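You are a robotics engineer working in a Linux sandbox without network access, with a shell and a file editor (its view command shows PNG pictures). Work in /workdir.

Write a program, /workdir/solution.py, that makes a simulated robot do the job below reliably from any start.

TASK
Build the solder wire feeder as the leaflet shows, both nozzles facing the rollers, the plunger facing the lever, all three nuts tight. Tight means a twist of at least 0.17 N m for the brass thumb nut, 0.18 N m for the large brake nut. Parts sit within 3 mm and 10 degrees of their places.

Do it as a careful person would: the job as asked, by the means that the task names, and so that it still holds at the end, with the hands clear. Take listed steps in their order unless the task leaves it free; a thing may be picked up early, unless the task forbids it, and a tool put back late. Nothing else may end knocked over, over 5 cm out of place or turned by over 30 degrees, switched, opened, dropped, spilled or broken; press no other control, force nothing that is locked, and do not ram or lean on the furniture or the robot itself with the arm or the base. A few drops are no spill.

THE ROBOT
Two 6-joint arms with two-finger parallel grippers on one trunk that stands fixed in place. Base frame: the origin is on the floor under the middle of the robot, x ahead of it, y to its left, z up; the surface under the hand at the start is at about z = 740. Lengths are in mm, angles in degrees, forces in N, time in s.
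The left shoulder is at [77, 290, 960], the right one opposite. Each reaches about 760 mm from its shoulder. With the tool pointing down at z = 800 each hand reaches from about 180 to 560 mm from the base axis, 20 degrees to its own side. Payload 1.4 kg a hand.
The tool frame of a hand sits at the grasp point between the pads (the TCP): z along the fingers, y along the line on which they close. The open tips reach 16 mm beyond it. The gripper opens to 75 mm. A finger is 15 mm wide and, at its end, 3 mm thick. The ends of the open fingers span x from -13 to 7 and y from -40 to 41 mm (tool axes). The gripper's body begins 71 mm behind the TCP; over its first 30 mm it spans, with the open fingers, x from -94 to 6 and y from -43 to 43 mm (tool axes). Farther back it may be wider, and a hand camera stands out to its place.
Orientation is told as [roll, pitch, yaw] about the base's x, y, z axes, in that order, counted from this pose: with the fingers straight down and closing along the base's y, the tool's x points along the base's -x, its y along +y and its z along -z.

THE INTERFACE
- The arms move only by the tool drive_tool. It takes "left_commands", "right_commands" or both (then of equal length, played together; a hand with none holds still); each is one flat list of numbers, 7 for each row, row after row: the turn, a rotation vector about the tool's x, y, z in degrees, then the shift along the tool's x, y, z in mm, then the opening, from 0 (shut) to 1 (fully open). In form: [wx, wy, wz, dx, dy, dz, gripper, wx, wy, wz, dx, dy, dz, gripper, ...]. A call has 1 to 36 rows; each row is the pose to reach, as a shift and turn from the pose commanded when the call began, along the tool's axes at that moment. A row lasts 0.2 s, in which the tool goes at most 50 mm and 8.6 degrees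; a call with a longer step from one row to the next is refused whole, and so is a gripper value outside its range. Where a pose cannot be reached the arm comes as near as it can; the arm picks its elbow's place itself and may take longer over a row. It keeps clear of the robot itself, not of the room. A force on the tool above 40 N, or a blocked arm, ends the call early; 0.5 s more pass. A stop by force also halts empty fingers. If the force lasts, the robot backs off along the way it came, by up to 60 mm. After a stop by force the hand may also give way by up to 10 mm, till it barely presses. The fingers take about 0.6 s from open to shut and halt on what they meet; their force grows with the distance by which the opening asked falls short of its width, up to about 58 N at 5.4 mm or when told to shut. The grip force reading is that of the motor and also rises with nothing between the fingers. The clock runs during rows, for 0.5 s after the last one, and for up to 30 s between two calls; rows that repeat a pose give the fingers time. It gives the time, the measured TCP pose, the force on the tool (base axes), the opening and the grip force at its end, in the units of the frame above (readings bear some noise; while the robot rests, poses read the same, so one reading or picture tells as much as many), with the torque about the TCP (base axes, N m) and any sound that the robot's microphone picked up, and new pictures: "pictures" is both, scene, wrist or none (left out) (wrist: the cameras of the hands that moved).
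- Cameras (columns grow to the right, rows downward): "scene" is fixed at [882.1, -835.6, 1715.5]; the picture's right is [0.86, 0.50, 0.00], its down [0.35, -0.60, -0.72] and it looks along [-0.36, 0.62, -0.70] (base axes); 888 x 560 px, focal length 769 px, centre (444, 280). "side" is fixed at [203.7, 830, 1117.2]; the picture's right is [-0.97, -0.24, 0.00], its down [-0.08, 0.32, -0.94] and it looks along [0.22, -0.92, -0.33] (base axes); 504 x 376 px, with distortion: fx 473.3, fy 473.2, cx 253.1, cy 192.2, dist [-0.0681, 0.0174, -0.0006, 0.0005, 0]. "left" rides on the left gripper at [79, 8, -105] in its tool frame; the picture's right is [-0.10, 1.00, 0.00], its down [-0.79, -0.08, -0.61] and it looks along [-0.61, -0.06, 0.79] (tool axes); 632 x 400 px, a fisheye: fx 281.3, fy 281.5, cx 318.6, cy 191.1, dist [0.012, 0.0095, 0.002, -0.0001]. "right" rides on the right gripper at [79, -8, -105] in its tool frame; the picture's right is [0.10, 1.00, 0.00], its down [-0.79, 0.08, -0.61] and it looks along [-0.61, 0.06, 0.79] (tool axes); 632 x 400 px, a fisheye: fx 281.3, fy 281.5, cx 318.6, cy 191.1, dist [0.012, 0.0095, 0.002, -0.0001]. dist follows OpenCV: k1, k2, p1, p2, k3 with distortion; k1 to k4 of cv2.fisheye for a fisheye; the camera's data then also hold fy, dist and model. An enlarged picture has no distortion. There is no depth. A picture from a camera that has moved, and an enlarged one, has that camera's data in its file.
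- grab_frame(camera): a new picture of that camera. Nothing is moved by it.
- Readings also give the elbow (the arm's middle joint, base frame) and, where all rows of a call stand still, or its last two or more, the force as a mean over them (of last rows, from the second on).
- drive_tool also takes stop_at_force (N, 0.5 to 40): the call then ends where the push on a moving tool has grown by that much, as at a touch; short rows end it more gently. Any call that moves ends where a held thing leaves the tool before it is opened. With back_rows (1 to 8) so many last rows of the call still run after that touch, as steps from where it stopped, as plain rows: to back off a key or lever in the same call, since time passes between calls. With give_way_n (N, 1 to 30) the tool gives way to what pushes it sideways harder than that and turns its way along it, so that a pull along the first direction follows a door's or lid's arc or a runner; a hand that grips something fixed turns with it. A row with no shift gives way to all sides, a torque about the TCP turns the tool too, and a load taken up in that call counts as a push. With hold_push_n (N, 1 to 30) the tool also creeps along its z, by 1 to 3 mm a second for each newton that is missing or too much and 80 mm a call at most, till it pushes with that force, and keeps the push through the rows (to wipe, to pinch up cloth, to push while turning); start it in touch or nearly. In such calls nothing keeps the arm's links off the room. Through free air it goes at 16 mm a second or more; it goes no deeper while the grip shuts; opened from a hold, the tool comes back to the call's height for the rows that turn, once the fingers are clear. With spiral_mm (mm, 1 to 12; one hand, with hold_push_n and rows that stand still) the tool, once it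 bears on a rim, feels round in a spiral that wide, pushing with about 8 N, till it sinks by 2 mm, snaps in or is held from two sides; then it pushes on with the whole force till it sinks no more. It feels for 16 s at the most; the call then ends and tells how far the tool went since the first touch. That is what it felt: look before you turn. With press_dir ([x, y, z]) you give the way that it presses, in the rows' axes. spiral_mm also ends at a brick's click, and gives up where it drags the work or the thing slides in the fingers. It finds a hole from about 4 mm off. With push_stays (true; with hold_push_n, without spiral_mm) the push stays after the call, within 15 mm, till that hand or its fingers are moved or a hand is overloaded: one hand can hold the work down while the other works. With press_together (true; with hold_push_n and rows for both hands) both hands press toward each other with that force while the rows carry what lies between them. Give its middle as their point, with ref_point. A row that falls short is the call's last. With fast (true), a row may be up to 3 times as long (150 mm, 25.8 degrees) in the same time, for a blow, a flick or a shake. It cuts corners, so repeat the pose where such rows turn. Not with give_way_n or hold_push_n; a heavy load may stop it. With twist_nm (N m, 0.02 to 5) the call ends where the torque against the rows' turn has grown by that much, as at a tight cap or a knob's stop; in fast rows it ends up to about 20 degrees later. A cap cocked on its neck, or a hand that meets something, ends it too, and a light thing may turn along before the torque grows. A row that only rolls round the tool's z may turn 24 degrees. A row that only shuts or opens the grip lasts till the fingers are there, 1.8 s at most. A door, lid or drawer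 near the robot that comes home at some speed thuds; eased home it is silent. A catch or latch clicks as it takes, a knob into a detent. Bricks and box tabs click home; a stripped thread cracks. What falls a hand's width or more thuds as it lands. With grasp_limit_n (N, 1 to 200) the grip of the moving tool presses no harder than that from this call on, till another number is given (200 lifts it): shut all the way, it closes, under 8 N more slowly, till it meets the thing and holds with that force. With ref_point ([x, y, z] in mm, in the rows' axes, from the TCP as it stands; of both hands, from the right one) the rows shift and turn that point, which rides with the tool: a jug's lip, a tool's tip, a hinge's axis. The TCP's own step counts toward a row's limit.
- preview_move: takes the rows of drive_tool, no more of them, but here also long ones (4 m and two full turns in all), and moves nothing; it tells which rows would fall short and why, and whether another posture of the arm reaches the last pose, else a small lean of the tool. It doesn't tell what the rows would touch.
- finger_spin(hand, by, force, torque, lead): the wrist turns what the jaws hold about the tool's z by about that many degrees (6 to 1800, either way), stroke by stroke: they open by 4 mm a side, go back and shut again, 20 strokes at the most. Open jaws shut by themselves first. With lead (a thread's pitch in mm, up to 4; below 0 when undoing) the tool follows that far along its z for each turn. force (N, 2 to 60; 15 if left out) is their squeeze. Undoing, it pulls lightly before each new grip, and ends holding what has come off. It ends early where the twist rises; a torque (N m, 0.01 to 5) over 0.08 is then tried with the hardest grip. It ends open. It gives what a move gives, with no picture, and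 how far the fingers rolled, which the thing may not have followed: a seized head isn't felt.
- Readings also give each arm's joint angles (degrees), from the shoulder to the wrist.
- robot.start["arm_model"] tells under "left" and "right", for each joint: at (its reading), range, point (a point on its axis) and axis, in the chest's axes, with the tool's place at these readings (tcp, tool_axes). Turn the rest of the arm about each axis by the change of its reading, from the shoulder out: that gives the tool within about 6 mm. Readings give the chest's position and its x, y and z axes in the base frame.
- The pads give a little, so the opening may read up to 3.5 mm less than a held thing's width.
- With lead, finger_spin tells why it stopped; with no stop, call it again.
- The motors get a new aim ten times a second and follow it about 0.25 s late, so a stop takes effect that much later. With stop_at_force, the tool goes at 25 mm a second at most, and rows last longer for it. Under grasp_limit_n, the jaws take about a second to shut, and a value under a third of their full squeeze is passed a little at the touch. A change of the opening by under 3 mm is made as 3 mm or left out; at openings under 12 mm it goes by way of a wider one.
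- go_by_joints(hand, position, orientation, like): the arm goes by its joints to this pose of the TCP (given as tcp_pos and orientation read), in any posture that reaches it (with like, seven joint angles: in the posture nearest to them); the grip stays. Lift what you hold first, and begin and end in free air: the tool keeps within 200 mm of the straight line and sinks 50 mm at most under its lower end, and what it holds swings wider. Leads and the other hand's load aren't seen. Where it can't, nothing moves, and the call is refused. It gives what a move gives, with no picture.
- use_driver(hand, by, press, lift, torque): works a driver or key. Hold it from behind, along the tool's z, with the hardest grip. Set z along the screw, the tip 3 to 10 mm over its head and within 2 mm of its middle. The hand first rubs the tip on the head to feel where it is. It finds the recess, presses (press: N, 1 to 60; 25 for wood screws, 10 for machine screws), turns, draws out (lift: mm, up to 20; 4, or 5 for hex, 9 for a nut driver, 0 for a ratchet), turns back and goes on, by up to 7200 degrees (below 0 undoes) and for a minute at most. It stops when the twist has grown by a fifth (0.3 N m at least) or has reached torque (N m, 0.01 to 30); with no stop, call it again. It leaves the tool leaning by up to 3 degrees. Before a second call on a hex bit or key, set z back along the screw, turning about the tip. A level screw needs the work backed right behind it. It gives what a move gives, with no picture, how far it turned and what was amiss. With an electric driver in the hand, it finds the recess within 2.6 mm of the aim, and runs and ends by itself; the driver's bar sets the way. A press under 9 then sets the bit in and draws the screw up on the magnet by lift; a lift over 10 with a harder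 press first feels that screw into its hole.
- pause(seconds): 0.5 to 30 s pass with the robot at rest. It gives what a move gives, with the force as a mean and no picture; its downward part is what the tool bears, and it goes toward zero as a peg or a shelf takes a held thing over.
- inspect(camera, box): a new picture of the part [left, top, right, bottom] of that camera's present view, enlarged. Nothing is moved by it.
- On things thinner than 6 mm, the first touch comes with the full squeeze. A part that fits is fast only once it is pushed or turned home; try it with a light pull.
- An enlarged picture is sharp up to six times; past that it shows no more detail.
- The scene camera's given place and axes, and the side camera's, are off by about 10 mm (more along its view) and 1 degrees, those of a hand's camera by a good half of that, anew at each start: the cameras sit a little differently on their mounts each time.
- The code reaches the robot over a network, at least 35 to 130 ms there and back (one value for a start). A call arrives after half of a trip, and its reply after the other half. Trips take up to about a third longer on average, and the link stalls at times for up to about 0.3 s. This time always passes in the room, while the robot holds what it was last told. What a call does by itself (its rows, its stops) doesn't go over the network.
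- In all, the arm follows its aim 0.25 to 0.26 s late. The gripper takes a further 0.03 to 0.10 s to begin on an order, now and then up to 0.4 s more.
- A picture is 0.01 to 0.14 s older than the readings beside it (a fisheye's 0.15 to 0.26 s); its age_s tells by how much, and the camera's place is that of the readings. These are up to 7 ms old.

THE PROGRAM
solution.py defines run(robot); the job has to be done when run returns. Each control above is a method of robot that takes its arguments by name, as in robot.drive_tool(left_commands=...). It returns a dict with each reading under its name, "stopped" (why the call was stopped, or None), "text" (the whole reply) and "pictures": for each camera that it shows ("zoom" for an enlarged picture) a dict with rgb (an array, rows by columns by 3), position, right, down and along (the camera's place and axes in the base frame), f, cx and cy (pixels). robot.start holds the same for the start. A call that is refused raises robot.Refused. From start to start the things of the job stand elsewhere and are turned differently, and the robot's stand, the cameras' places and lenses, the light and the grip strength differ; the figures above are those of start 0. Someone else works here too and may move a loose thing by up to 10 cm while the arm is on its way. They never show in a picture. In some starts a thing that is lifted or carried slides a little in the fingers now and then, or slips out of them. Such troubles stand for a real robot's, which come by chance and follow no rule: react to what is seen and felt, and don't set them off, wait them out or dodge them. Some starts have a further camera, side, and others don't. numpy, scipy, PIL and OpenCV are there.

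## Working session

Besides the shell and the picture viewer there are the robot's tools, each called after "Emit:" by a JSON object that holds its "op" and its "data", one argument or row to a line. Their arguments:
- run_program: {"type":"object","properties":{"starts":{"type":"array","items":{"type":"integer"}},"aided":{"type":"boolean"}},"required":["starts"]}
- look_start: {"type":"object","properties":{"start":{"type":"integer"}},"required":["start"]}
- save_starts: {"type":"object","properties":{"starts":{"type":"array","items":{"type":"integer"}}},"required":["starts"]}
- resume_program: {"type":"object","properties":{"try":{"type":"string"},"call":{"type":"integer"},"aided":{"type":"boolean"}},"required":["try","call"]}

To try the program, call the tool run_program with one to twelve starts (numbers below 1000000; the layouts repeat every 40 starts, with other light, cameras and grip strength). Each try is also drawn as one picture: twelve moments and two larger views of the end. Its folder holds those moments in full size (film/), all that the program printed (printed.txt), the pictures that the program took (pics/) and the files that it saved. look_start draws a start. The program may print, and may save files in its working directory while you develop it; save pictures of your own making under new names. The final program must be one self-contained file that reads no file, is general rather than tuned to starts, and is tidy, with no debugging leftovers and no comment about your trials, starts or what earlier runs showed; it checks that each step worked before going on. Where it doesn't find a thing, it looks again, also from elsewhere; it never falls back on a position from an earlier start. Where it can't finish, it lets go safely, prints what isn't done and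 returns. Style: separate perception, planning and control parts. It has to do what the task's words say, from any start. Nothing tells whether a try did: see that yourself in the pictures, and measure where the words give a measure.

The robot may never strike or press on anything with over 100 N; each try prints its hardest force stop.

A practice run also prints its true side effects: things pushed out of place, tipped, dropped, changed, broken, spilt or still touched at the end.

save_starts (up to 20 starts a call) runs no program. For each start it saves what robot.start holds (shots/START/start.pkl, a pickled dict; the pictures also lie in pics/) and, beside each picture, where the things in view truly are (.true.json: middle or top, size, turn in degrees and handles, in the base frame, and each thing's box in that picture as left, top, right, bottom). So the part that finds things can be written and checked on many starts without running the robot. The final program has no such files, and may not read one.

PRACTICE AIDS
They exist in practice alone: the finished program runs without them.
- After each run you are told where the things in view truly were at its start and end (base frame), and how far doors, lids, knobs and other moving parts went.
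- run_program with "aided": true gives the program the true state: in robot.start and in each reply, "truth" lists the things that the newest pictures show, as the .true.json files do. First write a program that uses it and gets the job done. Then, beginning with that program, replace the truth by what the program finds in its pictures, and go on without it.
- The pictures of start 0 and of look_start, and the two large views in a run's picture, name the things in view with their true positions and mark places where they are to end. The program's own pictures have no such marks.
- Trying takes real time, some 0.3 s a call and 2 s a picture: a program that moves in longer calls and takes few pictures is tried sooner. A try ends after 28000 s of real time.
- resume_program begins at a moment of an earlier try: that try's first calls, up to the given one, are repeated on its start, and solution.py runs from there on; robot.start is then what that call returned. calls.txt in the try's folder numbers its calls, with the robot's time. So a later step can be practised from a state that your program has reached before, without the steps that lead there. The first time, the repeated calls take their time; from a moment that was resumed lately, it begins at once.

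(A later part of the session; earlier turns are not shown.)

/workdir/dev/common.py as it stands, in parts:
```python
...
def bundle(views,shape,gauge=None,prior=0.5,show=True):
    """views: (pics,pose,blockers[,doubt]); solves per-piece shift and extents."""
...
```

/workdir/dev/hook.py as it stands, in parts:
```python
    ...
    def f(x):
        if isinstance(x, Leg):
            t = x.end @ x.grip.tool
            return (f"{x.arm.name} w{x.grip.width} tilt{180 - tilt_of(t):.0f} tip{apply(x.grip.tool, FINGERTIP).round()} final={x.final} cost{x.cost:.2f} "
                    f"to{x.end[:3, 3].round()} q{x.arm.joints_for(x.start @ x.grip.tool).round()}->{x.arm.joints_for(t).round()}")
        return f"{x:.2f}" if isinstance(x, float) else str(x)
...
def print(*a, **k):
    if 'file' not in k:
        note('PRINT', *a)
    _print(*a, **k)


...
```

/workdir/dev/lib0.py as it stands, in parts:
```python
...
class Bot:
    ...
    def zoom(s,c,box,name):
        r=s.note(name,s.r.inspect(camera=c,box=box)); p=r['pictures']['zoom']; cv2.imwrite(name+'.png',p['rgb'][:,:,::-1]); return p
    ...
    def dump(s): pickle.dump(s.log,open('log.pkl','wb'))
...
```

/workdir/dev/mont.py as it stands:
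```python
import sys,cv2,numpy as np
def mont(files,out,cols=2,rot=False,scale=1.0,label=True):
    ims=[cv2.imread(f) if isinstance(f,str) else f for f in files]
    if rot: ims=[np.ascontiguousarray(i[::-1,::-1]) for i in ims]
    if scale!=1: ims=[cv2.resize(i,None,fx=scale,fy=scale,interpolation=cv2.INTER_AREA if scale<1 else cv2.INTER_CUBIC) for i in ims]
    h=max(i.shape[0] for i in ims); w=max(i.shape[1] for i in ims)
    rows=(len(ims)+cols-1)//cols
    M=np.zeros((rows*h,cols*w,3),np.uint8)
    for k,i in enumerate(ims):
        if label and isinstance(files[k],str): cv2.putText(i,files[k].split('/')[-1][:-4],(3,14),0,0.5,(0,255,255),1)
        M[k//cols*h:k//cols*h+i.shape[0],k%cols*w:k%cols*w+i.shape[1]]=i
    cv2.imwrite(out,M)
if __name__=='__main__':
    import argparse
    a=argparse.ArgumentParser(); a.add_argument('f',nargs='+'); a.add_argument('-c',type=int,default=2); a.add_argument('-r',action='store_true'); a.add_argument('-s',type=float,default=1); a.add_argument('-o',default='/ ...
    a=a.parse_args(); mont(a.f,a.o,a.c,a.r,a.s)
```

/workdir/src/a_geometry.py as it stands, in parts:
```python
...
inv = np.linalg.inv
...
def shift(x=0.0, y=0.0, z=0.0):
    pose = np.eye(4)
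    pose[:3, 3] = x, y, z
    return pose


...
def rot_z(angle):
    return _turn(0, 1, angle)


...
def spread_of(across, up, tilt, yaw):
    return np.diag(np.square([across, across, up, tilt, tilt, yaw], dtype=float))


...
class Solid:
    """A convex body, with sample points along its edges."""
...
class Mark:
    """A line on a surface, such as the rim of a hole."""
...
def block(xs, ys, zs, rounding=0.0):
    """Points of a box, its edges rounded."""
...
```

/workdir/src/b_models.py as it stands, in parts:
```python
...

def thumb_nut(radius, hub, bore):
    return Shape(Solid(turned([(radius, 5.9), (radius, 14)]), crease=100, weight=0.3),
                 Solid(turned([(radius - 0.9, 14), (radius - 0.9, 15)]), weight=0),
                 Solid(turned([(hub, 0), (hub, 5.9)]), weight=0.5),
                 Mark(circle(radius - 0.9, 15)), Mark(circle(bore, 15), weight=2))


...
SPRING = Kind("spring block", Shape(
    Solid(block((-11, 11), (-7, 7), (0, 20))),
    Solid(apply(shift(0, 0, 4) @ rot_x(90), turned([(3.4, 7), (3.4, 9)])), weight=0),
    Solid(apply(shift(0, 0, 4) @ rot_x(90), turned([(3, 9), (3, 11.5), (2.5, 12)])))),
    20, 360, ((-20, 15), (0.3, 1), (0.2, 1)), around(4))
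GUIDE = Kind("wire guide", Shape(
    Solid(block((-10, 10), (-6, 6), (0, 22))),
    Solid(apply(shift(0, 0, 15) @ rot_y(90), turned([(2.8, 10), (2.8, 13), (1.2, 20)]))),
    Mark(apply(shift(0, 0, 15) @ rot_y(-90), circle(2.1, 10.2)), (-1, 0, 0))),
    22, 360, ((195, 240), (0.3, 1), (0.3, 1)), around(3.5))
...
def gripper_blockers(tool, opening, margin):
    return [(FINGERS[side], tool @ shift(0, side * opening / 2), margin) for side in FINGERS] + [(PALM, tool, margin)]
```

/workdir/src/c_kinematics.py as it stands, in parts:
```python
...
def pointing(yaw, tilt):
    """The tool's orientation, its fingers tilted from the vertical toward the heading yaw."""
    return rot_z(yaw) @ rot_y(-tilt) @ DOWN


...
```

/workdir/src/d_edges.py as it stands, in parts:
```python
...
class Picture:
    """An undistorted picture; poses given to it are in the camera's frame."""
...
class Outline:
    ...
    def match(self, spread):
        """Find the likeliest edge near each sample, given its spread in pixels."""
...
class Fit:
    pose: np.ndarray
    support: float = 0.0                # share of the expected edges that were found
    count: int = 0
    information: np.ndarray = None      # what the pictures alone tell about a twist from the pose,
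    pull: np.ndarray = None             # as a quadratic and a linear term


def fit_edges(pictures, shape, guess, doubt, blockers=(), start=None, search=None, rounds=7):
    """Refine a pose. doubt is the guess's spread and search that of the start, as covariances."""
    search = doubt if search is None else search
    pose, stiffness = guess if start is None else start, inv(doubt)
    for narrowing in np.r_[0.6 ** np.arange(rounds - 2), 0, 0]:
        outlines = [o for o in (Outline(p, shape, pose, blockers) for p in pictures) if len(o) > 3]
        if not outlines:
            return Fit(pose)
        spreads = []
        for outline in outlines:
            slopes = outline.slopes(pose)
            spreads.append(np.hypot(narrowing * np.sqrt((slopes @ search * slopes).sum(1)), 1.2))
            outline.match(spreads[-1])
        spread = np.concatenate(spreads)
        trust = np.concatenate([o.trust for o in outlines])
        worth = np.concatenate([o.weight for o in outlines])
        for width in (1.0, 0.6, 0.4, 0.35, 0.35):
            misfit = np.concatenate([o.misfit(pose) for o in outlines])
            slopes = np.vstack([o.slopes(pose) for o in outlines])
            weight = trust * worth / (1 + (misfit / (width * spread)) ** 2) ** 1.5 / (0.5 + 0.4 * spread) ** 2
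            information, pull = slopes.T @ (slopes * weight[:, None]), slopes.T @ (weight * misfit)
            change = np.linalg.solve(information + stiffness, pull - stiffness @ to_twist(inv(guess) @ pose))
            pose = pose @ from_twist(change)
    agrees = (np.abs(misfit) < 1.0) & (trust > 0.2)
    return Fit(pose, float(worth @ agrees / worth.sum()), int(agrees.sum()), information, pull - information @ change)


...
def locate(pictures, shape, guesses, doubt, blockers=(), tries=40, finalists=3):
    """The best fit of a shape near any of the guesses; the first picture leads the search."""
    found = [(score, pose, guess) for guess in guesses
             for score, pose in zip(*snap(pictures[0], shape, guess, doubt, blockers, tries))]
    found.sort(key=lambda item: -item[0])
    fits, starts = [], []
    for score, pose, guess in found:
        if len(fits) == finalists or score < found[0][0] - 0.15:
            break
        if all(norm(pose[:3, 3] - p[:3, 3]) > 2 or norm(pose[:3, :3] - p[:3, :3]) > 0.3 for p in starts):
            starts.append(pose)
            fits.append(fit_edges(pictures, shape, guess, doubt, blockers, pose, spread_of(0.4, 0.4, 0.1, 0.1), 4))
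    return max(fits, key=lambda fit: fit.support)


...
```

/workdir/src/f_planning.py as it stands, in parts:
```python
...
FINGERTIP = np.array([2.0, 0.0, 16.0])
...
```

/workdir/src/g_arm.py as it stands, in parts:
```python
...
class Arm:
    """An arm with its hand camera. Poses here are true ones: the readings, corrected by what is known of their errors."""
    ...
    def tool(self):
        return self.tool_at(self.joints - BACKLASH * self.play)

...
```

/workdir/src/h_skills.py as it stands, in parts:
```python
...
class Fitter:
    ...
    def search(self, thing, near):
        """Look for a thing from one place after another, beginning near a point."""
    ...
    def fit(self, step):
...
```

View /workdir/dev/m.png

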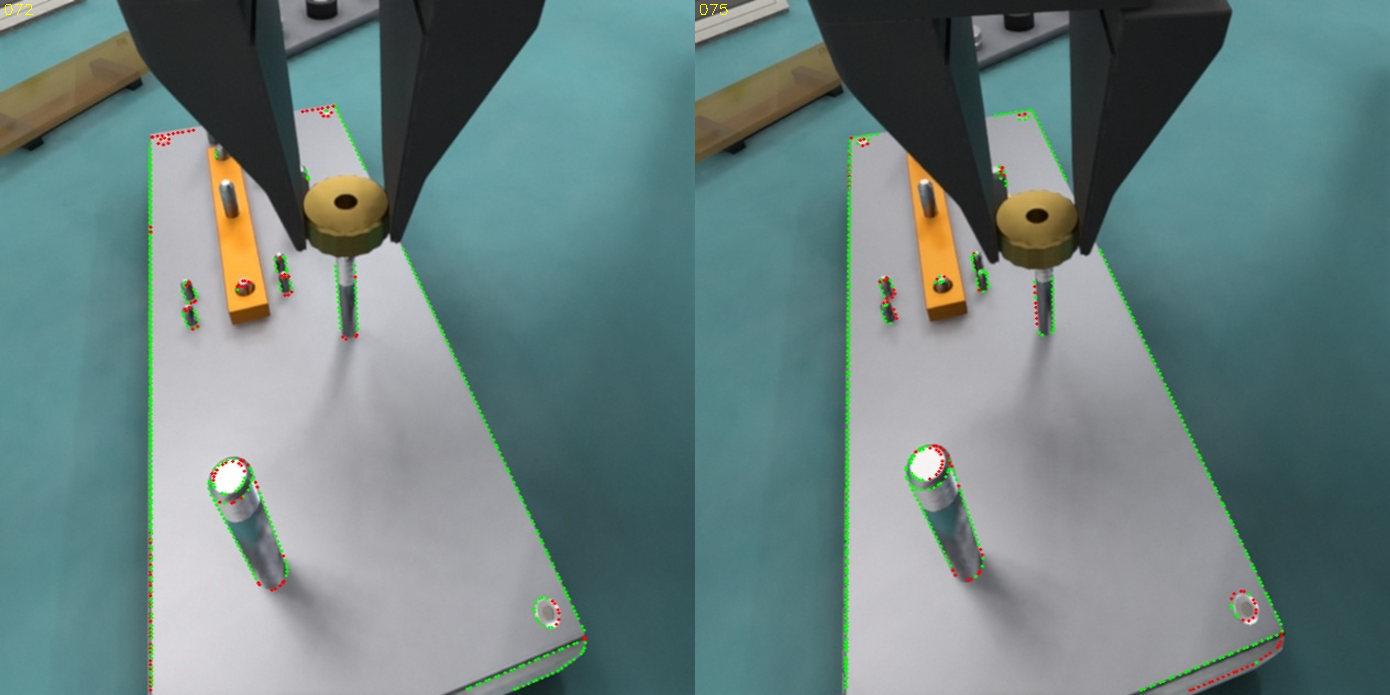

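```bash
cd /workdir; fs=""; for s in 0 3 5 6 9 11; do n=$(grep "sight_held SPRING" runs/022_start$s/log.txt | tail -1 | sed 's/.*fit#\([0-9]*\).*/\1/'); grep "sight_held SPRING" runs/022_start$s/log.txt | tail -1; fs="$fs runs/022_start$s/fits/$(printf %03d $n).jpg"; done; python3 - $fs <<'EOF'
import cv2,sys,numpy as np
ims=[cv2.resize(cv2.imread(f)[150:490,146:486],None,fx=1.45,fy=1.45,interpolation=cv2.INTER_CUBIC) for f in sys.argv[1:]]
cv2.imwrite('dev/m.png',np.vstack([np.hstack(ims[:3]),np.hstack(ims[3:])]))
EOF
cat runs/02[12]_*/log.txt | grep -o "slide \[.*" | tr -d '[]' | awk '{m=sqrt($2*$2+$3*$3+$4*$4); r=sqrt($5*$5+$6*$6+$7*$7); if (m>2.6||r>3) print}'; sed -n 95,200p src/a_geometry.py
```

```text
[141 185s 337r]     fit#71 sight_held SPRING s=0.84 n=102
[144 192s 311r]     fit#65 sight_held SPRING s=0.73 n=97
[133 182s 316r]     fit#63 sight_held SPRING s=0.78 n=90
[155 226s 367r]     fit#74 sight_held SPRING s=0.75 n=86
[133 183s 300r]     fit#68 sight_held SPRING s=0.70 n=99
[138 189s 325r]     fit#66 sight_held SPRING s=0.72 n=91
slide -3.79  0.27  0.98  1.1   0.89 -0.26
slide  1.16 -0.1  -2.95  0.17  1.11  1.22
slide  2.34  0.06 -1.33  0.92  0.43 -0.53
slide -0.73 -1.    1.84 -2.19  2.27 -1.48
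slide -0.72 -1.    1.81 -2.2   2.28 -1.49
slide  0.52 -0.15  5.44 -1.33 -1.91 -0.32
slide -0.01  0.01  5.37 -1.46 -0.15 -0.94
slide  0.65  0.03  5.14 -1.23 -1.83 -0.71
    return np.degrees(np.arctan2(pose[1, 0] - pose[0, 1], pose[0, 0] + pose[1, 1]))


def tilt_of(pose):
    return np.degrees(np.arccos(np.clip(pose[2, 2], -1, 1)))


def wrap(angle, period=360.0):
    return (angle + period / 2) % period - period / 2


class Solid:
    """A convex body, with sample points along its edges."""

    def __init__(self, points, crease=35.0, weight=1.0):
        hull = ConvexHull(np.asarray(points, float))
        self.points = hull.points[hull.vertices]
        self.planes = hull.equations[np.unique(hull.equations.round(4), axis=0, return_index=True)[1]]
        self.centre = (self.points.min(0) + self.points.max(0)) / 2
        self.radius = norm(self.points - self.centre, axis=1).max()
        face, corner = np.nonzero(hull.neighbors > np.arange(len(hull.neighbors))[:, None])
        first, second = hull.equations[face, :3], hull.equations[hull.neighbors[face, corner], :3]
        bend = (first * second).sum(1)
        start = hull.points[hull.simplices[face, (corner + 1) % 3]]
        span = hull.points[hull.simplices[face, (corner + 2) % 3]] - start
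        length = norm(span, axis=1)
        count = np.where(bend < 0.99999, np.ceil(length / 0.8), 0).astype(int) * (weight > 0)
        edge = np.repeat(np.arange(len(count)), count)
        along = (np.arange(len(edge)) - (np.cumsum(count) - count)[edge] + 0.5) / count[edge]
        self.samples = np.c_[start[edge] + along[:, None] * span[edge], span[edge] / count[edge, None],
                             first[edge], second[edge], bend[edge] < np.cos(np.radians(crease)),
                             np.full(len(edge), weight)]

    def distance(self, points):
        """Lower bound of each point's distance, negative inside."""
        return (points @ self.planes[:, :3].T + self.planes[:, 3]).max(1)

    def hides(self, eye, points, margin):
        """Which points the body, grown by margin, hides from the eye."""
        rays = points - eye
        nearest = np.clip(rays @ (self.centre - eye) / (rays * rays).sum(1), 0, 1)
        hidden = norm(eye + nearest[:, None] * rays - self.centre, axis=1) < self.radius + abs(margin)
        height = self.planes[:, :3] @ eye + self.planes[:, 3] - margin
        rate = rays[hidden] @ self.planes[:, :3].T + 1e-12
        crossing = -height / rate
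        enter = np.where(rate < 0, crossing, 0).max(1)
        hidden[hidden] = enter < np.where(rate > 0, np.minimum(crossing, 1), 1).min(1)
        return hidden


class Mark:
    """A line on a surface, such as the rim of a hole."""

    def __init__(self, corners, normal=(0, 0, 1), weight=1.0, closed=True):
        corners, rows = np.array([*corners, *corners[:closed]], float), []
        for a, b in zip(corners, corners[1:]):
            count = int(np.ceil(norm(b - a) / 0.8))
            rows += [np.r_[a + (b - a) * (k + 0.5) / count, (b - a) / count, normal, normal, 1, weight]
                     for k in range(count)]
        self.samples = np.array(rows)


def circle(radius, z, x=0.0, y=0.0, sides=None):
    sides = sides or 4 * int(np.ceil(3.5 * np.sqrt(radius)))
    angle = np.arange(sides) * 2 * np.pi / sides
    radius = radius * (1 + (np.pi / sides) ** 2 / 3)
    return np.c_[x + radius * np.cos(angle), y + radius * np.sin(angle), np.full(sides, z)]


def turned(profile, x=0.0, y=0.0):
    """Points of a body of revolution from (radius, z) pairs."""
    sides = len(circle(max(r for r, _ in profile), 0))
    return np.vstack([circle(r, z, x, y, sides) for r, z in profile])


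def block(xs, ys, zs, rounding=0.0):
    """Points of a box, its edges rounded."""
    corners = np.array(list(itertools.product(*[(a + rounding, b - rounding) for a, b in (xs, ys, zs)])))
    if not rounding:
        return corners
    ball = np.vstack([circle(np.cos(a), np.sin(a), sides=16) for a in np.radians(np.arange(-90, 91, 22.5))])
    return (corners[:, None] + rounding * ball.round(6)).reshape(-1, 3)


class Shape:
    """A rigid thing made of solids and marks."""

    def __init__(self, *pieces):
        self.solids = [p for p in pieces if isinstance(p, Solid)]
        self.samples = np.vstack([p.samples for p in pieces])
        self.piece = np.repeat(np.arange(len(pieces)), [len(p.samples) for p in pieces])
        self.points = np.vstack([s.points for s in self.solids] or [self.samples[:, :3]])

    def hides(self, eye, points, margin):
        return np.any([np.zeros(len(points))] + [s.hides(eye, points, margin) for s in self.solids], axis=0)

    def distance(self, points):
        return np.min([s.distance(points) for s in self.solids], axis=0)

    def facing(self, eye):
        """Indices of the samples on outlines and on creases turned toward the eye."""
        sight = eye - self.samples[:, :3]
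        sight /= norm(sight, axis=1)[:, None]
        first, second = (sight * self.samples[:, 6:9]).sum(1), (sight * self.samples[:, 9:12]).sum(1)
        crease = (self.samples[:, 12] > 0) & (np.minimum(first, second) > 0.12)
        return np.flatnonzero((first * second < 0) | crease)
```

View /workdir/dev/m.png

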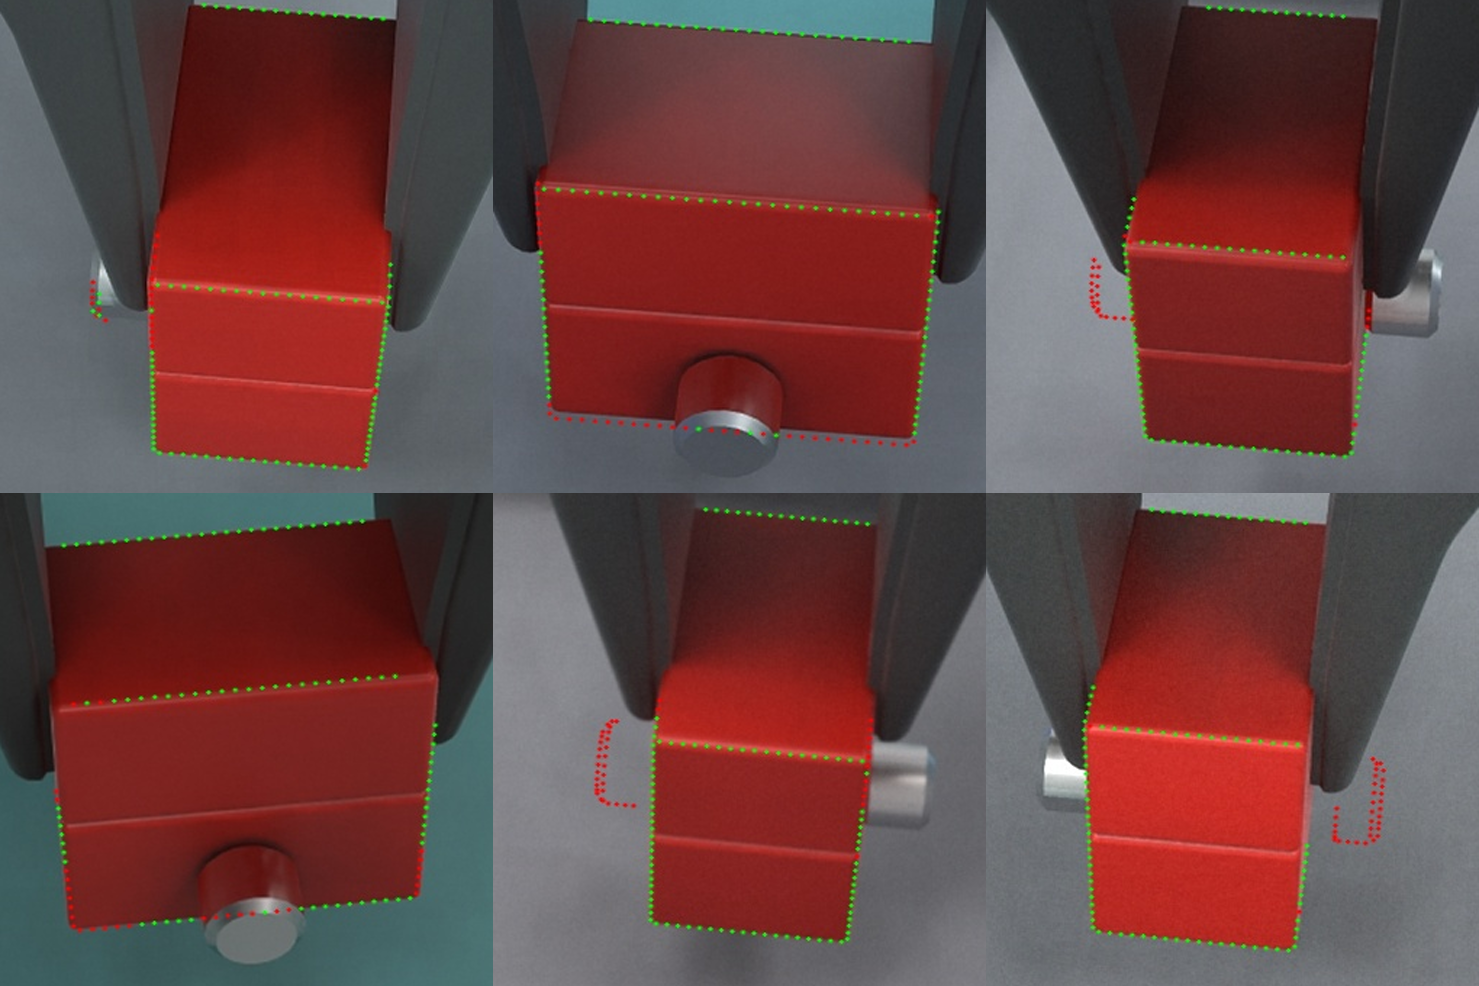

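```bash
cd /workdir; fs=""; for sk in 0:GUIDE 2:GUIDE 7:GUIDE 5:GUIDE 5:DRIVE 5:LEVER 5:PINCH 5:SLEEVE 5:DISC 5:SPOOL 5:COLLAR 5:BRAKE_NUT; do s=${sk%:*}; k=${sk#*:}; n=$(grep "sight_held $k" runs/021_start$s/log.txt | tail -1 | sed 's/.*fit#\([0-9]*\).*/\1/'); fs="$fs runs/021_start$s/fits/$(printf %03d $n).jpg"; done; python3 - $fs <<'EOF'
import cv2,sys,numpy as np
ims=[cv2.resize(cv2.imread(f)[106:526,106:526],None,fx=.9,fy=.9,interpolation=cv2.INTER_AREA) for f in sys.argv[1:]]
cv2.imwrite('dev/m.png',np.vstack([np.hstack(ims[k:k+4]) for k in (0,4,8)]))
EOF
cat runs/021_*/log.txt | grep "fit#" | grep -v _confirm | awk '{k=$5" "$6; s=substr($7,3); a[k]=a[k]" "substr(s,2)} END{for(k in a) if (k!~/BASE/) print k,a[k]}' | sort | cut -c1-200
```

```text
sight BRAKE_NUT  .82 .84 .83 .81
sight BRASS_NUT  .90 .90 .88 .89 .95 .92 .92 .86 .91 .87 .91 .90 .91 .93 .92 .93 .91 .92
sight COLLAR  .00 .97 .98 .96
sight COVER  .64 .92 .90 .96 .19 .98 .95 .96 .96 .96 .94 .97 .96 .96 .97 .95
sight DISC  .00 .00 .00 .99
sight DRIVE  .90 .95 .95 .89 .94 .94 .91 .95 .88 .95 .04 .07 .94 .87
sight GUIDE  .85 .82 .86 .86 .95 .91 .87 .83 .77 .74 .90 .85 .83 .81 .65 .87 .91 .90 .85 .74 .92 .92 .84 .86 .93 .90 .63 .79 .76 .75
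sight LEVER  .98 .97 .98 .95 .99 .98 .98 .97 .98 .98 .87 .80
sight PINCH  .00 .00 .00 .99 .00 .99 .99 .99 .00 .98 .99 .99 .99 .99
sight SLEEVE  .99 .92 .00 .90 .96 .97 .94 .94 .99 .95 .00 .89 .98 .86 .00 .93 .98 .93 .84 .89
sight SPOOL  .97 .96 .96 .96
sight SPRING  .90 .80 .79 .81 .81 .87 .80 .79 .82 .75 .81 .91 .53 .54 .60 .60 .58 .55 .72 .68 .70 .77 .71 .72 .87 .90 .85 .75 .88 .89 .96
sight_fingers other  .00 .00 .99 .99 .99 .98 .99 .00 .00 .99 .00 .97
sight_held BRAKE_NUT  .87 .88 .88 .84 .86
sight_held BRASS_NUT  .88 .89 .92 .89 .92 .96 .97 .88 .88 .87 .88 .91 .94 .91 .96 .92 .97 .95 .96 .96 .90
sight_held COLLAR  .00 .99 .99 .99 .99
sight_held COVER  .86 .87 .68 .82 .95 .96 .96 .96 .97 .93 .89 .91
sight_held DISC  .87 .91 .97 .89 .92 .91
sight_held DRIVE  .98 .95 .92 .92 .91 .93 .92 .91 .96 .94 .95 .97 .87 .85
sight_held GUIDE  .77 .76 .88 .76 .88 .81 .89 .89 .80 .75 .59 .63 .89 .87 .81 .63 .77 .91 .76 .77 .91 .92 .85 .53 .75 .89 .85 .86 .79 .82 .84 .81 .84 .74 .72 .68 .72
sight_held LEVER  .98 .96 .97 .98 .98 .97 .97 .97 .00 .00 .76 .85
sight_held PINCH  .99 .89 .00 .00 .99 .00 .86 .89 .93 .84 .82 .86 .00 .00 .00
sight_held SLEEVE  .92 .93 .93 .92 .88 .90 .86 .96 .00 .96 .94 .88 .95 .90 .92 .92 .93 .84 .84 .94 .95 .91 .00 .93
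sight_held SPOOL  .92 .94 .94 .95 .93
sight_held SPRING  .83 .82 .71 .72 .82 .81 .83 .82 .77 .76 .77 .74 .77 .79 .78 .78 .80 .80 .84 .85 .71 .60 .66 .75 .75 .76 .93 .64 .91 .88 .68 .85 .83 .96 .91
sight_seated BRAKE_NUT  .84 .78 .76 .76
sight_seated BRASS_NUT  .82 .78 .83 .80 .06 .88 .82 .07 .82 .91 .92 .82 .91 .84 .15
sight_seated COLLAR  .82 .83
sight_seated COVER  .95 .97 .94 .96 .85
sight_seated DISC  .87 .97
sight_seated DRIVE  .80 .85 .82 .82 .87 .80
sight_seated GUIDE  .83 .78 .90 .71 .86 .90 .70 .89 .94 .70
sight_seated LEVER  .94 .96 .94 .90 .93 .87
sight_seated PINCH  .97 .97 .96 .95 .98
sight_seated SLEEVE  .88 .93 .92 .83 .80 .88 .86 .88 .97 .86
sight_seated SPOOL  .91 .90
sight_seated SPRING  .31 .79 .82 .17 .29 .73 .71 .25 .87
```

View /workdir/dev/m.png

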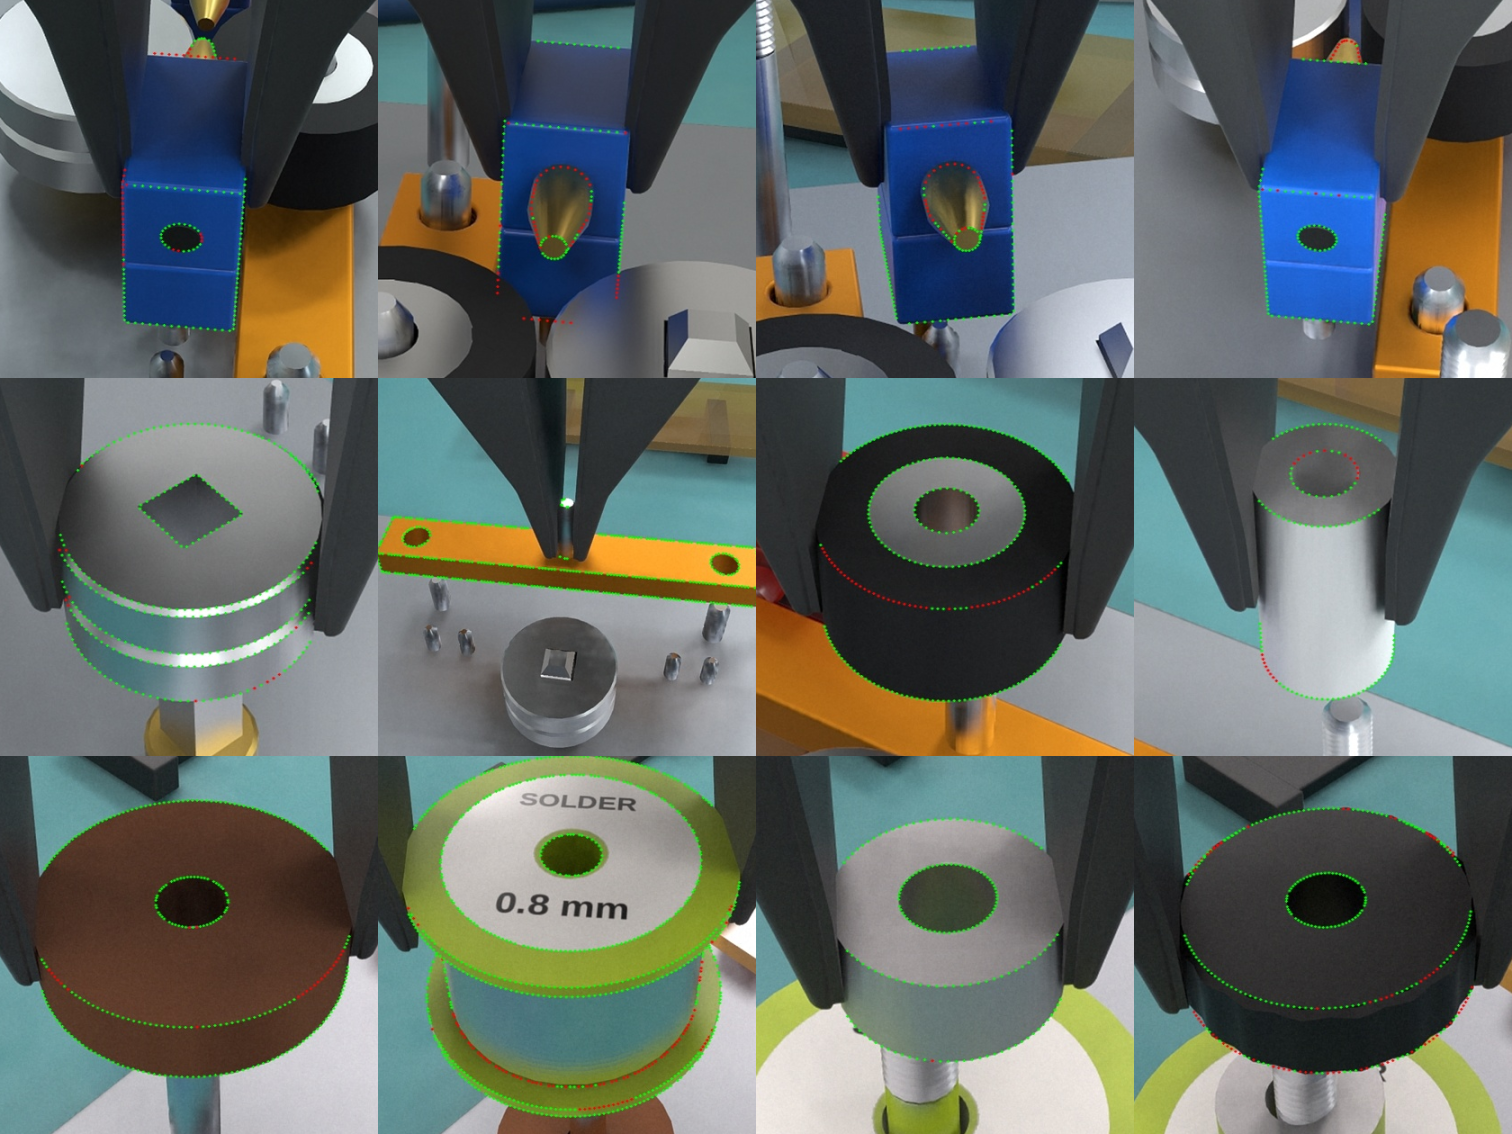

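```bash
cd /workdir; cat dev/common.py; sed -n 1,92p src/a_geometry.py | grep -A12 "^def spread_of\|^def carried"
```

```text
import sys,glob,pickle,os,time
sys.path.insert(0,'/workdir/dev')
for _f in sorted(glob.glob('/workdir/src/*.py')): exec(compile(open(_f).read(),_f,'exec'))
from mont import mont
from plot import panel,grid
np.set_printoptions(suppress=True,linewidth=200,precision=2)
def campose(p): return make_pose(np.c_[p['right'],p['down'],p['along']],p['position'])
def draw(pic,items,scale=1,blockers=()):
    im=cv2.resize(np.ascontiguousarray(pic.rgb[:,:,::-1]),None,fx=scale,fy=scale,interpolation=cv2.INTER_CUBIC)
    for shape,pose in items:
        o=Outline(pic,shape,pose,blockers)
        if not len(o): continue
        o.match(np.full(len(o),1.2)); m=o.misfit(pose)
        for u,e,t in zip(o.pixels,m,o.trust):
            cv2.circle(im,tuple(np.round(((u+.5)*scale-.5)*8).astype(int).tolist()),6,(0,255,0) if abs(e)<1 and t>.2 else (0,0,255),-1,cv2.LINE_AA,3)
    return im
import lib0
def loadlog(d):
    L=pickle.load(open(f'/workdir/runs/{d}/log.pkl','rb'))
    return {t:(r['pictures']['zoom'],l,c) for t,c,r,l in L if 'zoom' in r.get('pictures',{})}
def bundle(views,shape,gauge=None,prior=0.5,show=True):
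    """views: (pics,pose,blockers[,doubt]); solves per-piece shift and extents."""
    n=shape.piece.max()+1; A=[];b=[];w=[]
    lo=np.array([shape.samples[shape.piece==k,:3].min(0) if (shape.piece==k).any() else np.zeros(3) for k in range(n)]); hi=np.array([shape.samples[shape.piece==k,:3].max(0) if (shape.piece==k).any() else np.zeros(3) for k in range(n)])
    N=7*n+6*len(views); pcs=[]; S=np.full(N,1e-4); S[:7*n]=1/prior**2
    for i,v in enumerate(views):
        pics,pose,bl=v[:3]
        if len(v)>3: S[7*n+6*i:7*n+6*i+6]=1/np.square(v[3])
        for p in pics:
            o=Outline(p,shape,pose,bl,2.5)
            if len(o)<4: continue
            sp=np.full(len(o),max(1.2,0.45*p.f/np.median(apply(pose,o.points)[:,2]))); o.match(sp); J=o.slopes(pose); k=shape.piece[o.index]
            rel=(o.points-(lo+hi)[k]/2)/np.maximum((hi-lo)[k]/2,1e-3); M=np.zeros((len(o),N)); M[:,7*n+6*i:7*n+6*i+6]=J
            rnd=(abs((hi-lo)[k,0]-(hi-lo)[k,1])<.1); top=(rel[:,2]>.999)&rnd
            rad=(J[:,:2]*rel[:,:2]).sum(1)
            cols=np.c_[J[:,0],J[:,1],np.where(rnd,rad*~top,J[:,0]*rel[:,0]),np.where(rnd,top*rad/np.maximum(norm(rel[:,:2],axis=1),.1),J[:,1]*rel[:,1]),J[:,2]*(1-rel[:,2])/2,J[:,2]*(1+rel[:,2])/2,0*rad]
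            for c in range(7): M[np.arange(len(o)),7*k+c]=cols[:,c]
            A.append(M); b.append(o.misfit(pose)); w.append(o.trust); pcs.append(k)
    A=np.vstack(A); b=np.concatenate(b); w=np.concatenate(w); pcs=np.concatenate(pcs); x=np.zeros(N)
    for k,c in (gauge or []): S[7*k+c]=1e6
    for s in (3,2,1.5,1,.7,.6,.6,.6):
        W=w/(1+((b-A@x)/s)**2)**1.5; x=np.linalg.solve(A.T@(A*W[:,None])+np.diag(S),A.T@(W*b))
    r=b-A@x
    if show:
        print('piece centre | half | z | dx dy d(r|hx) d(rtop|hy) dz0 dz1 | n inl')
        for k in range(n):
            if (pcs==k).any(): print(k,((lo+hi)/2)[k,:2],((hi-lo)/2)[k,:2],lo[k,2].round(2),hi[k,2].round(2),'|',x[7*k:7*k+6],(pcs==k).sum(),np.mean(((abs(r)<1)&(w>.2))[pcs==k]).round(2))
    return x[7*n:].reshape(-1,6)
def carried(covariance, pose):
    """The covariance of a twist, told in the frame of a pose that rides along with it."""
    back = inv(pose)
    adjoint = np.kron(np.eye(2), back[:3, :3])
    adjoint[:3, 3:] = np.radians(np.cross(back[:3, 3], back[:3, :3].T).T)
    return adjoint @ covariance @ adjoint.T


def spread_of(across, up, tilt, yaw):
    return np.diag(np.square([across, across, up, tilt, tilt, yaw], dtype=float))


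def apply(pose, points):
    origin = pose[:, None, :3, 3] if pose.ndim == 3 else pose[:3, 3]
    return np.asarray(points, float) @ pose[..., :3, :3].swapaxes(-1, -2) + origin


def between(start, goal, pace, turn_pace=None):
    """Poses along a straight line, at most so many mm and degrees apart."""
    turn, way = to_twist(inv(start) @ goal)[3:], goal[:3, 3] - start[:3, 3]
    count = int(max(norm(way) / pace, norm(turn) / (turn_pace or min(pace / 2, 6)))) + 1
```

```bash
cd /workdir; python3 - <<'EOF'
import re
s=open('src/b_models.py').read()
s=s.replace('''def thumb_nut(''','''def moulding(x, y, seam, height):
    """The pieces of a block with softened edges and a seam round its sides."""
    def rim(inset, z):
        return np.array([(a * (x - inset), b * (y - inset), z) for a, b in ((1, -1), (1, 1), (-1, 1), (-1, -1), (1, -1))])

    return (Solid(block((-x, x), (-y, y), (0, height), 0.4)), Mark(rim(0.12, height - 0.12)[:4], weight=0.3),
            *[Mark(rim(0, seam)[k:k + 2], rot_z(90 * k)[:3, 0], 0.2, closed=False) for k in range(4)])


def thumb_nut(''')
s=s.replace("Solid(block((-11, 11), (-7, 7), (0, 20))),","*moulding(11, 7, 10, 20),").replace("Solid(block((-10, 10), (-6, 6), (0, 22))),","*moulding(10, 6, 10, 22),")
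open('src/b_models.py','w').write(s)
s=open('src/d_edges.py').read()
s=s.replace('''    count: int = 0
''','''    count: int = 0
    evidence: float = 0.0               # edges found, less those missed
''').replace('''    return Fit(pose, float(worth @ agrees / worth.sum()), int(agrees.sum()), information, pull - information @ change)''','''    return Fit(pose, worth @ agrees / worth.sum(), agrees.sum(), worth @ (2 * agrees - 1), information, pull - information @ change)''').replace("key=lambda fit: fit.support)","key=lambda fit: fit.evidence)")
open('src/d_edges.py','w').write(s)
EOF
cat > dev/t.py <<'EOF'
from common import *
import json,re
V={'SPRING':[],'GUIDE':[]}
st=pickle.load(open('/workdir/shots/0/start.pkl','rb'))
class R: start=st
M={n:Arm(R,n).mount for n in('left','right')}
for run in sorted(glob.glob('/workdir/runs/02[12]_*')):
    ins=[int(l.split()[0]) for l in open(run+'/calls.txt') if 'inspect' in l]
    fs=dict(zip(ins,sorted(glob.glob(run+'/pics/*zoom.json'),key=lambda f:int(f.split('/')[-1].split('_')[0]))))
    n=0
    for l in open(run+'/log.txt'):
        m=re.search(r'leg (\w+) w(\S+) tilt(\d+) tip\[(.*?)\]',l)
        if m: arm,w,tilt,tip=m[1],float(m[2]),int(m[3]),float(m[4].split()[2]); n={}
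        m=re.match(r'\[(\d+) .*fit#\d+ (sight|sight_held) (SPRING|GUIDE)',l)
        if m and int(m[1]) in fs and m[2] not in n:
            n[m[2]]=1; f=fs[int(m[1])]; d=json.load(open(f)); d['rgb']=cv2.imread(f[:-4]+'png')[:,:,::-1]; pic=Picture(d)
            held=m[2]!='sight'; K=globals()[m[3]]; tool=inv(M[arm]); bl=gripper_blockers(tool,w-1 if held else w+13,1.8)
            yaws=(90,270) if w==22 else (0,180)
            g=[tool@inv(rot_z(y)@shift(0,0,tip if held else K.top+18)@pointing(0,tilt)@shift(*-FINGERTIP)) for y in yaws]
            F=[locate([pic],K.shape,[x],spread_of(4,3,1.5,2),bl,150) for x in g]; F.sort(key=lambda f:-f.evidence)
            print(run[-10:],m[2],m[3],[(round(f.support,2),round(f.evidence)) for f in F]) if F[0].evidence-F[1].evidence<25 else None
            if F[0].support>.6: V[m[3]].append((d,F[0].pose,tool,w-1 if held else w+13))
pickle.dump(V,open('/workdir/dev/blocks.pkl','wb')); print({k:len(v) for k,v in V.items()})
for k,v in V.items():
    bundle([([Picture(d)],p,gripper_blockers(t,o,1.8)) for d,p,t,o in v],globals()[k].shape,[(0,0),(0,1),(0,2),(0,4)])
EOF
cd dev; python3 t.py 2>&1 | sed 's/np.float64//g'
```

```text
021_start0 sight SPRING [((0.9), 142), ((0.78), 131)]
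021_start0 sight_held SPRING [((0.84), 50), ((0.64), 38)]
021_start0 sight SPRING [((0.91), 133), ((0.75), 109)]
021_start0 sight_held SPRING [((0.77), 47), ((0.64), 40)]
021_start2 sight GUIDE [((0.73), 101), ((0.75), 98)]
021_start2 sight_held GUIDE [((0.74), 78), ((0.74), 59)]
021_start3 sight SPRING [((0.79), 120), ((0.73), 96)]
021_start3 sight_held SPRING [((0.83), 76), ((0.82), 74)]
021_start4 sight_held SPRING [((0.75), 48), ((0.65), 47)]
021_start4 sight GUIDE [((0.32), -74), ((0.32), -76)]
021_start5 sight SPRING [((0.94), 157), ((0.81), 146)]
021_start5 sight_held SPRING [((0.81), 80), ((0.68), 69)]
021_start7 sight SPRING [((0.86), 122), ((0.75), 115)]
021_start7 sight SPRING [((0.87), 131), ((0.75), 116)]
021_start7 sight_held SPRING [((0.7), 49), ((0.64), 49)]
021_start7 sight SPRING [((0.9), 142), ((0.79), 141)]
021_start7 sight_held SPRING [((0.81), 59), ((0.64), 44)]
022_start0 sight SPRING [((0.56), 27), ((0.54), 15)]
022_start0 sight_held SPRING [((0.7), 32), ((0.69), 32)]
22_start10 sight_held SPRING [((0.76), 47), ((0.63), 29)]
22_start11 sight_held SPRING [((0.49), -1), ((0.48), -2)]
022_start2 sight SPRING [((0.59), 38), ((0.58), 34)]
022_start2 sight_held SPRING [((0.59), 23), ((0.49), -2)]
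022_start3 sight SPRING [((0.34), -66), ((0.34), -67)]
022_start3 sight_held SPRING [((0.25), -43), ((0.31), -50)]
022_start5 sight SPRING [((0.76), 106), ((0.71), 86)]
022_start5 sight_held SPRING [((0.68), 47), ((0.6), 30)]
022_start6 sight SPRING [((0.31), -74), ((0.31), -74)]
022_start9 sight SPRING [((0.68), 73), ((0.62), 50)]
022_start9 sight_held SPRING [((0.73), 20), ((0.55), 11)]
{'SPRING': 31, 'GUIDE': 26}
piece centre | half | z | dx dy d(r|hx) d(rtop|hy) dz0 dz1 | n inl
0 [0. 0.] [11.01  7.01] 0.0 20.0 | [-0.    0.    0.   -0.02  0.   -0.19] 3634 0.84
1 [0. 0.] [10.88  6.88] 19.88 19.88 | [-0.02  0.01  0.11  0.09 -0.26 -0.26] 2076 0.86
2 [11.  0.] [0.   6.61] 10.0 10.0 | [ 0.28  0.    0.   -0.    0.25  0.25] 66 0.36
3 [0. 7.] [10.61  0.  ] 10.0 10.0 | [ 0.   -0.4   0.    0.   -0.44 -0.44] 491 0.53
4 [-11.   0.] [0.   6.61] 10.0 10.0 | [ 0.73 -0.    0.   -0.   -0.95 -0.95] 126 0.51
7 [  0.  -10.5] [3.01 1.5 ] 0.99 7.01 | [-0.01  0.22  0.03  0.24  0.49  0.21] 290 0.51
piece centre | half | z | dx dy d(r|hx) d(rtop|hy) dz0 dz1 | n inl
0 [0. 0.] [10.01  6.01] 0.0 22.0 | [-0.   -0.   -0.    0.04 -0.    0.25] 2958 0.9
1 [0. 0.] [9.88 5.88] 21.88 21.88 | [-0.04 -0.02  0.08  0.16  0.23  0.23] 1498 0.78
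2 [10.  0.] [0.  5.6] 10.0 10.0 | [-0.25 -0.    0.   -0.   -0.   -0.  ] 31 0.65
4 [-10.   0.] [0.  5.6] 10.0 10.0 | [ 0.21 -0.    0.   -0.    0.07  0.07] 338 0.73
6 [15.  0.] [5.   2.82] 12.18 17.82 | [ 0.3   0.03  0.02  0.27 -0.12  0.31] 521 0.81
7 [-10.2   0. ] [0.   2.08] 12.92 17.08 | [-0.16 -0.01  0.   -0.06  0.24  0.34] 542 0.98
```

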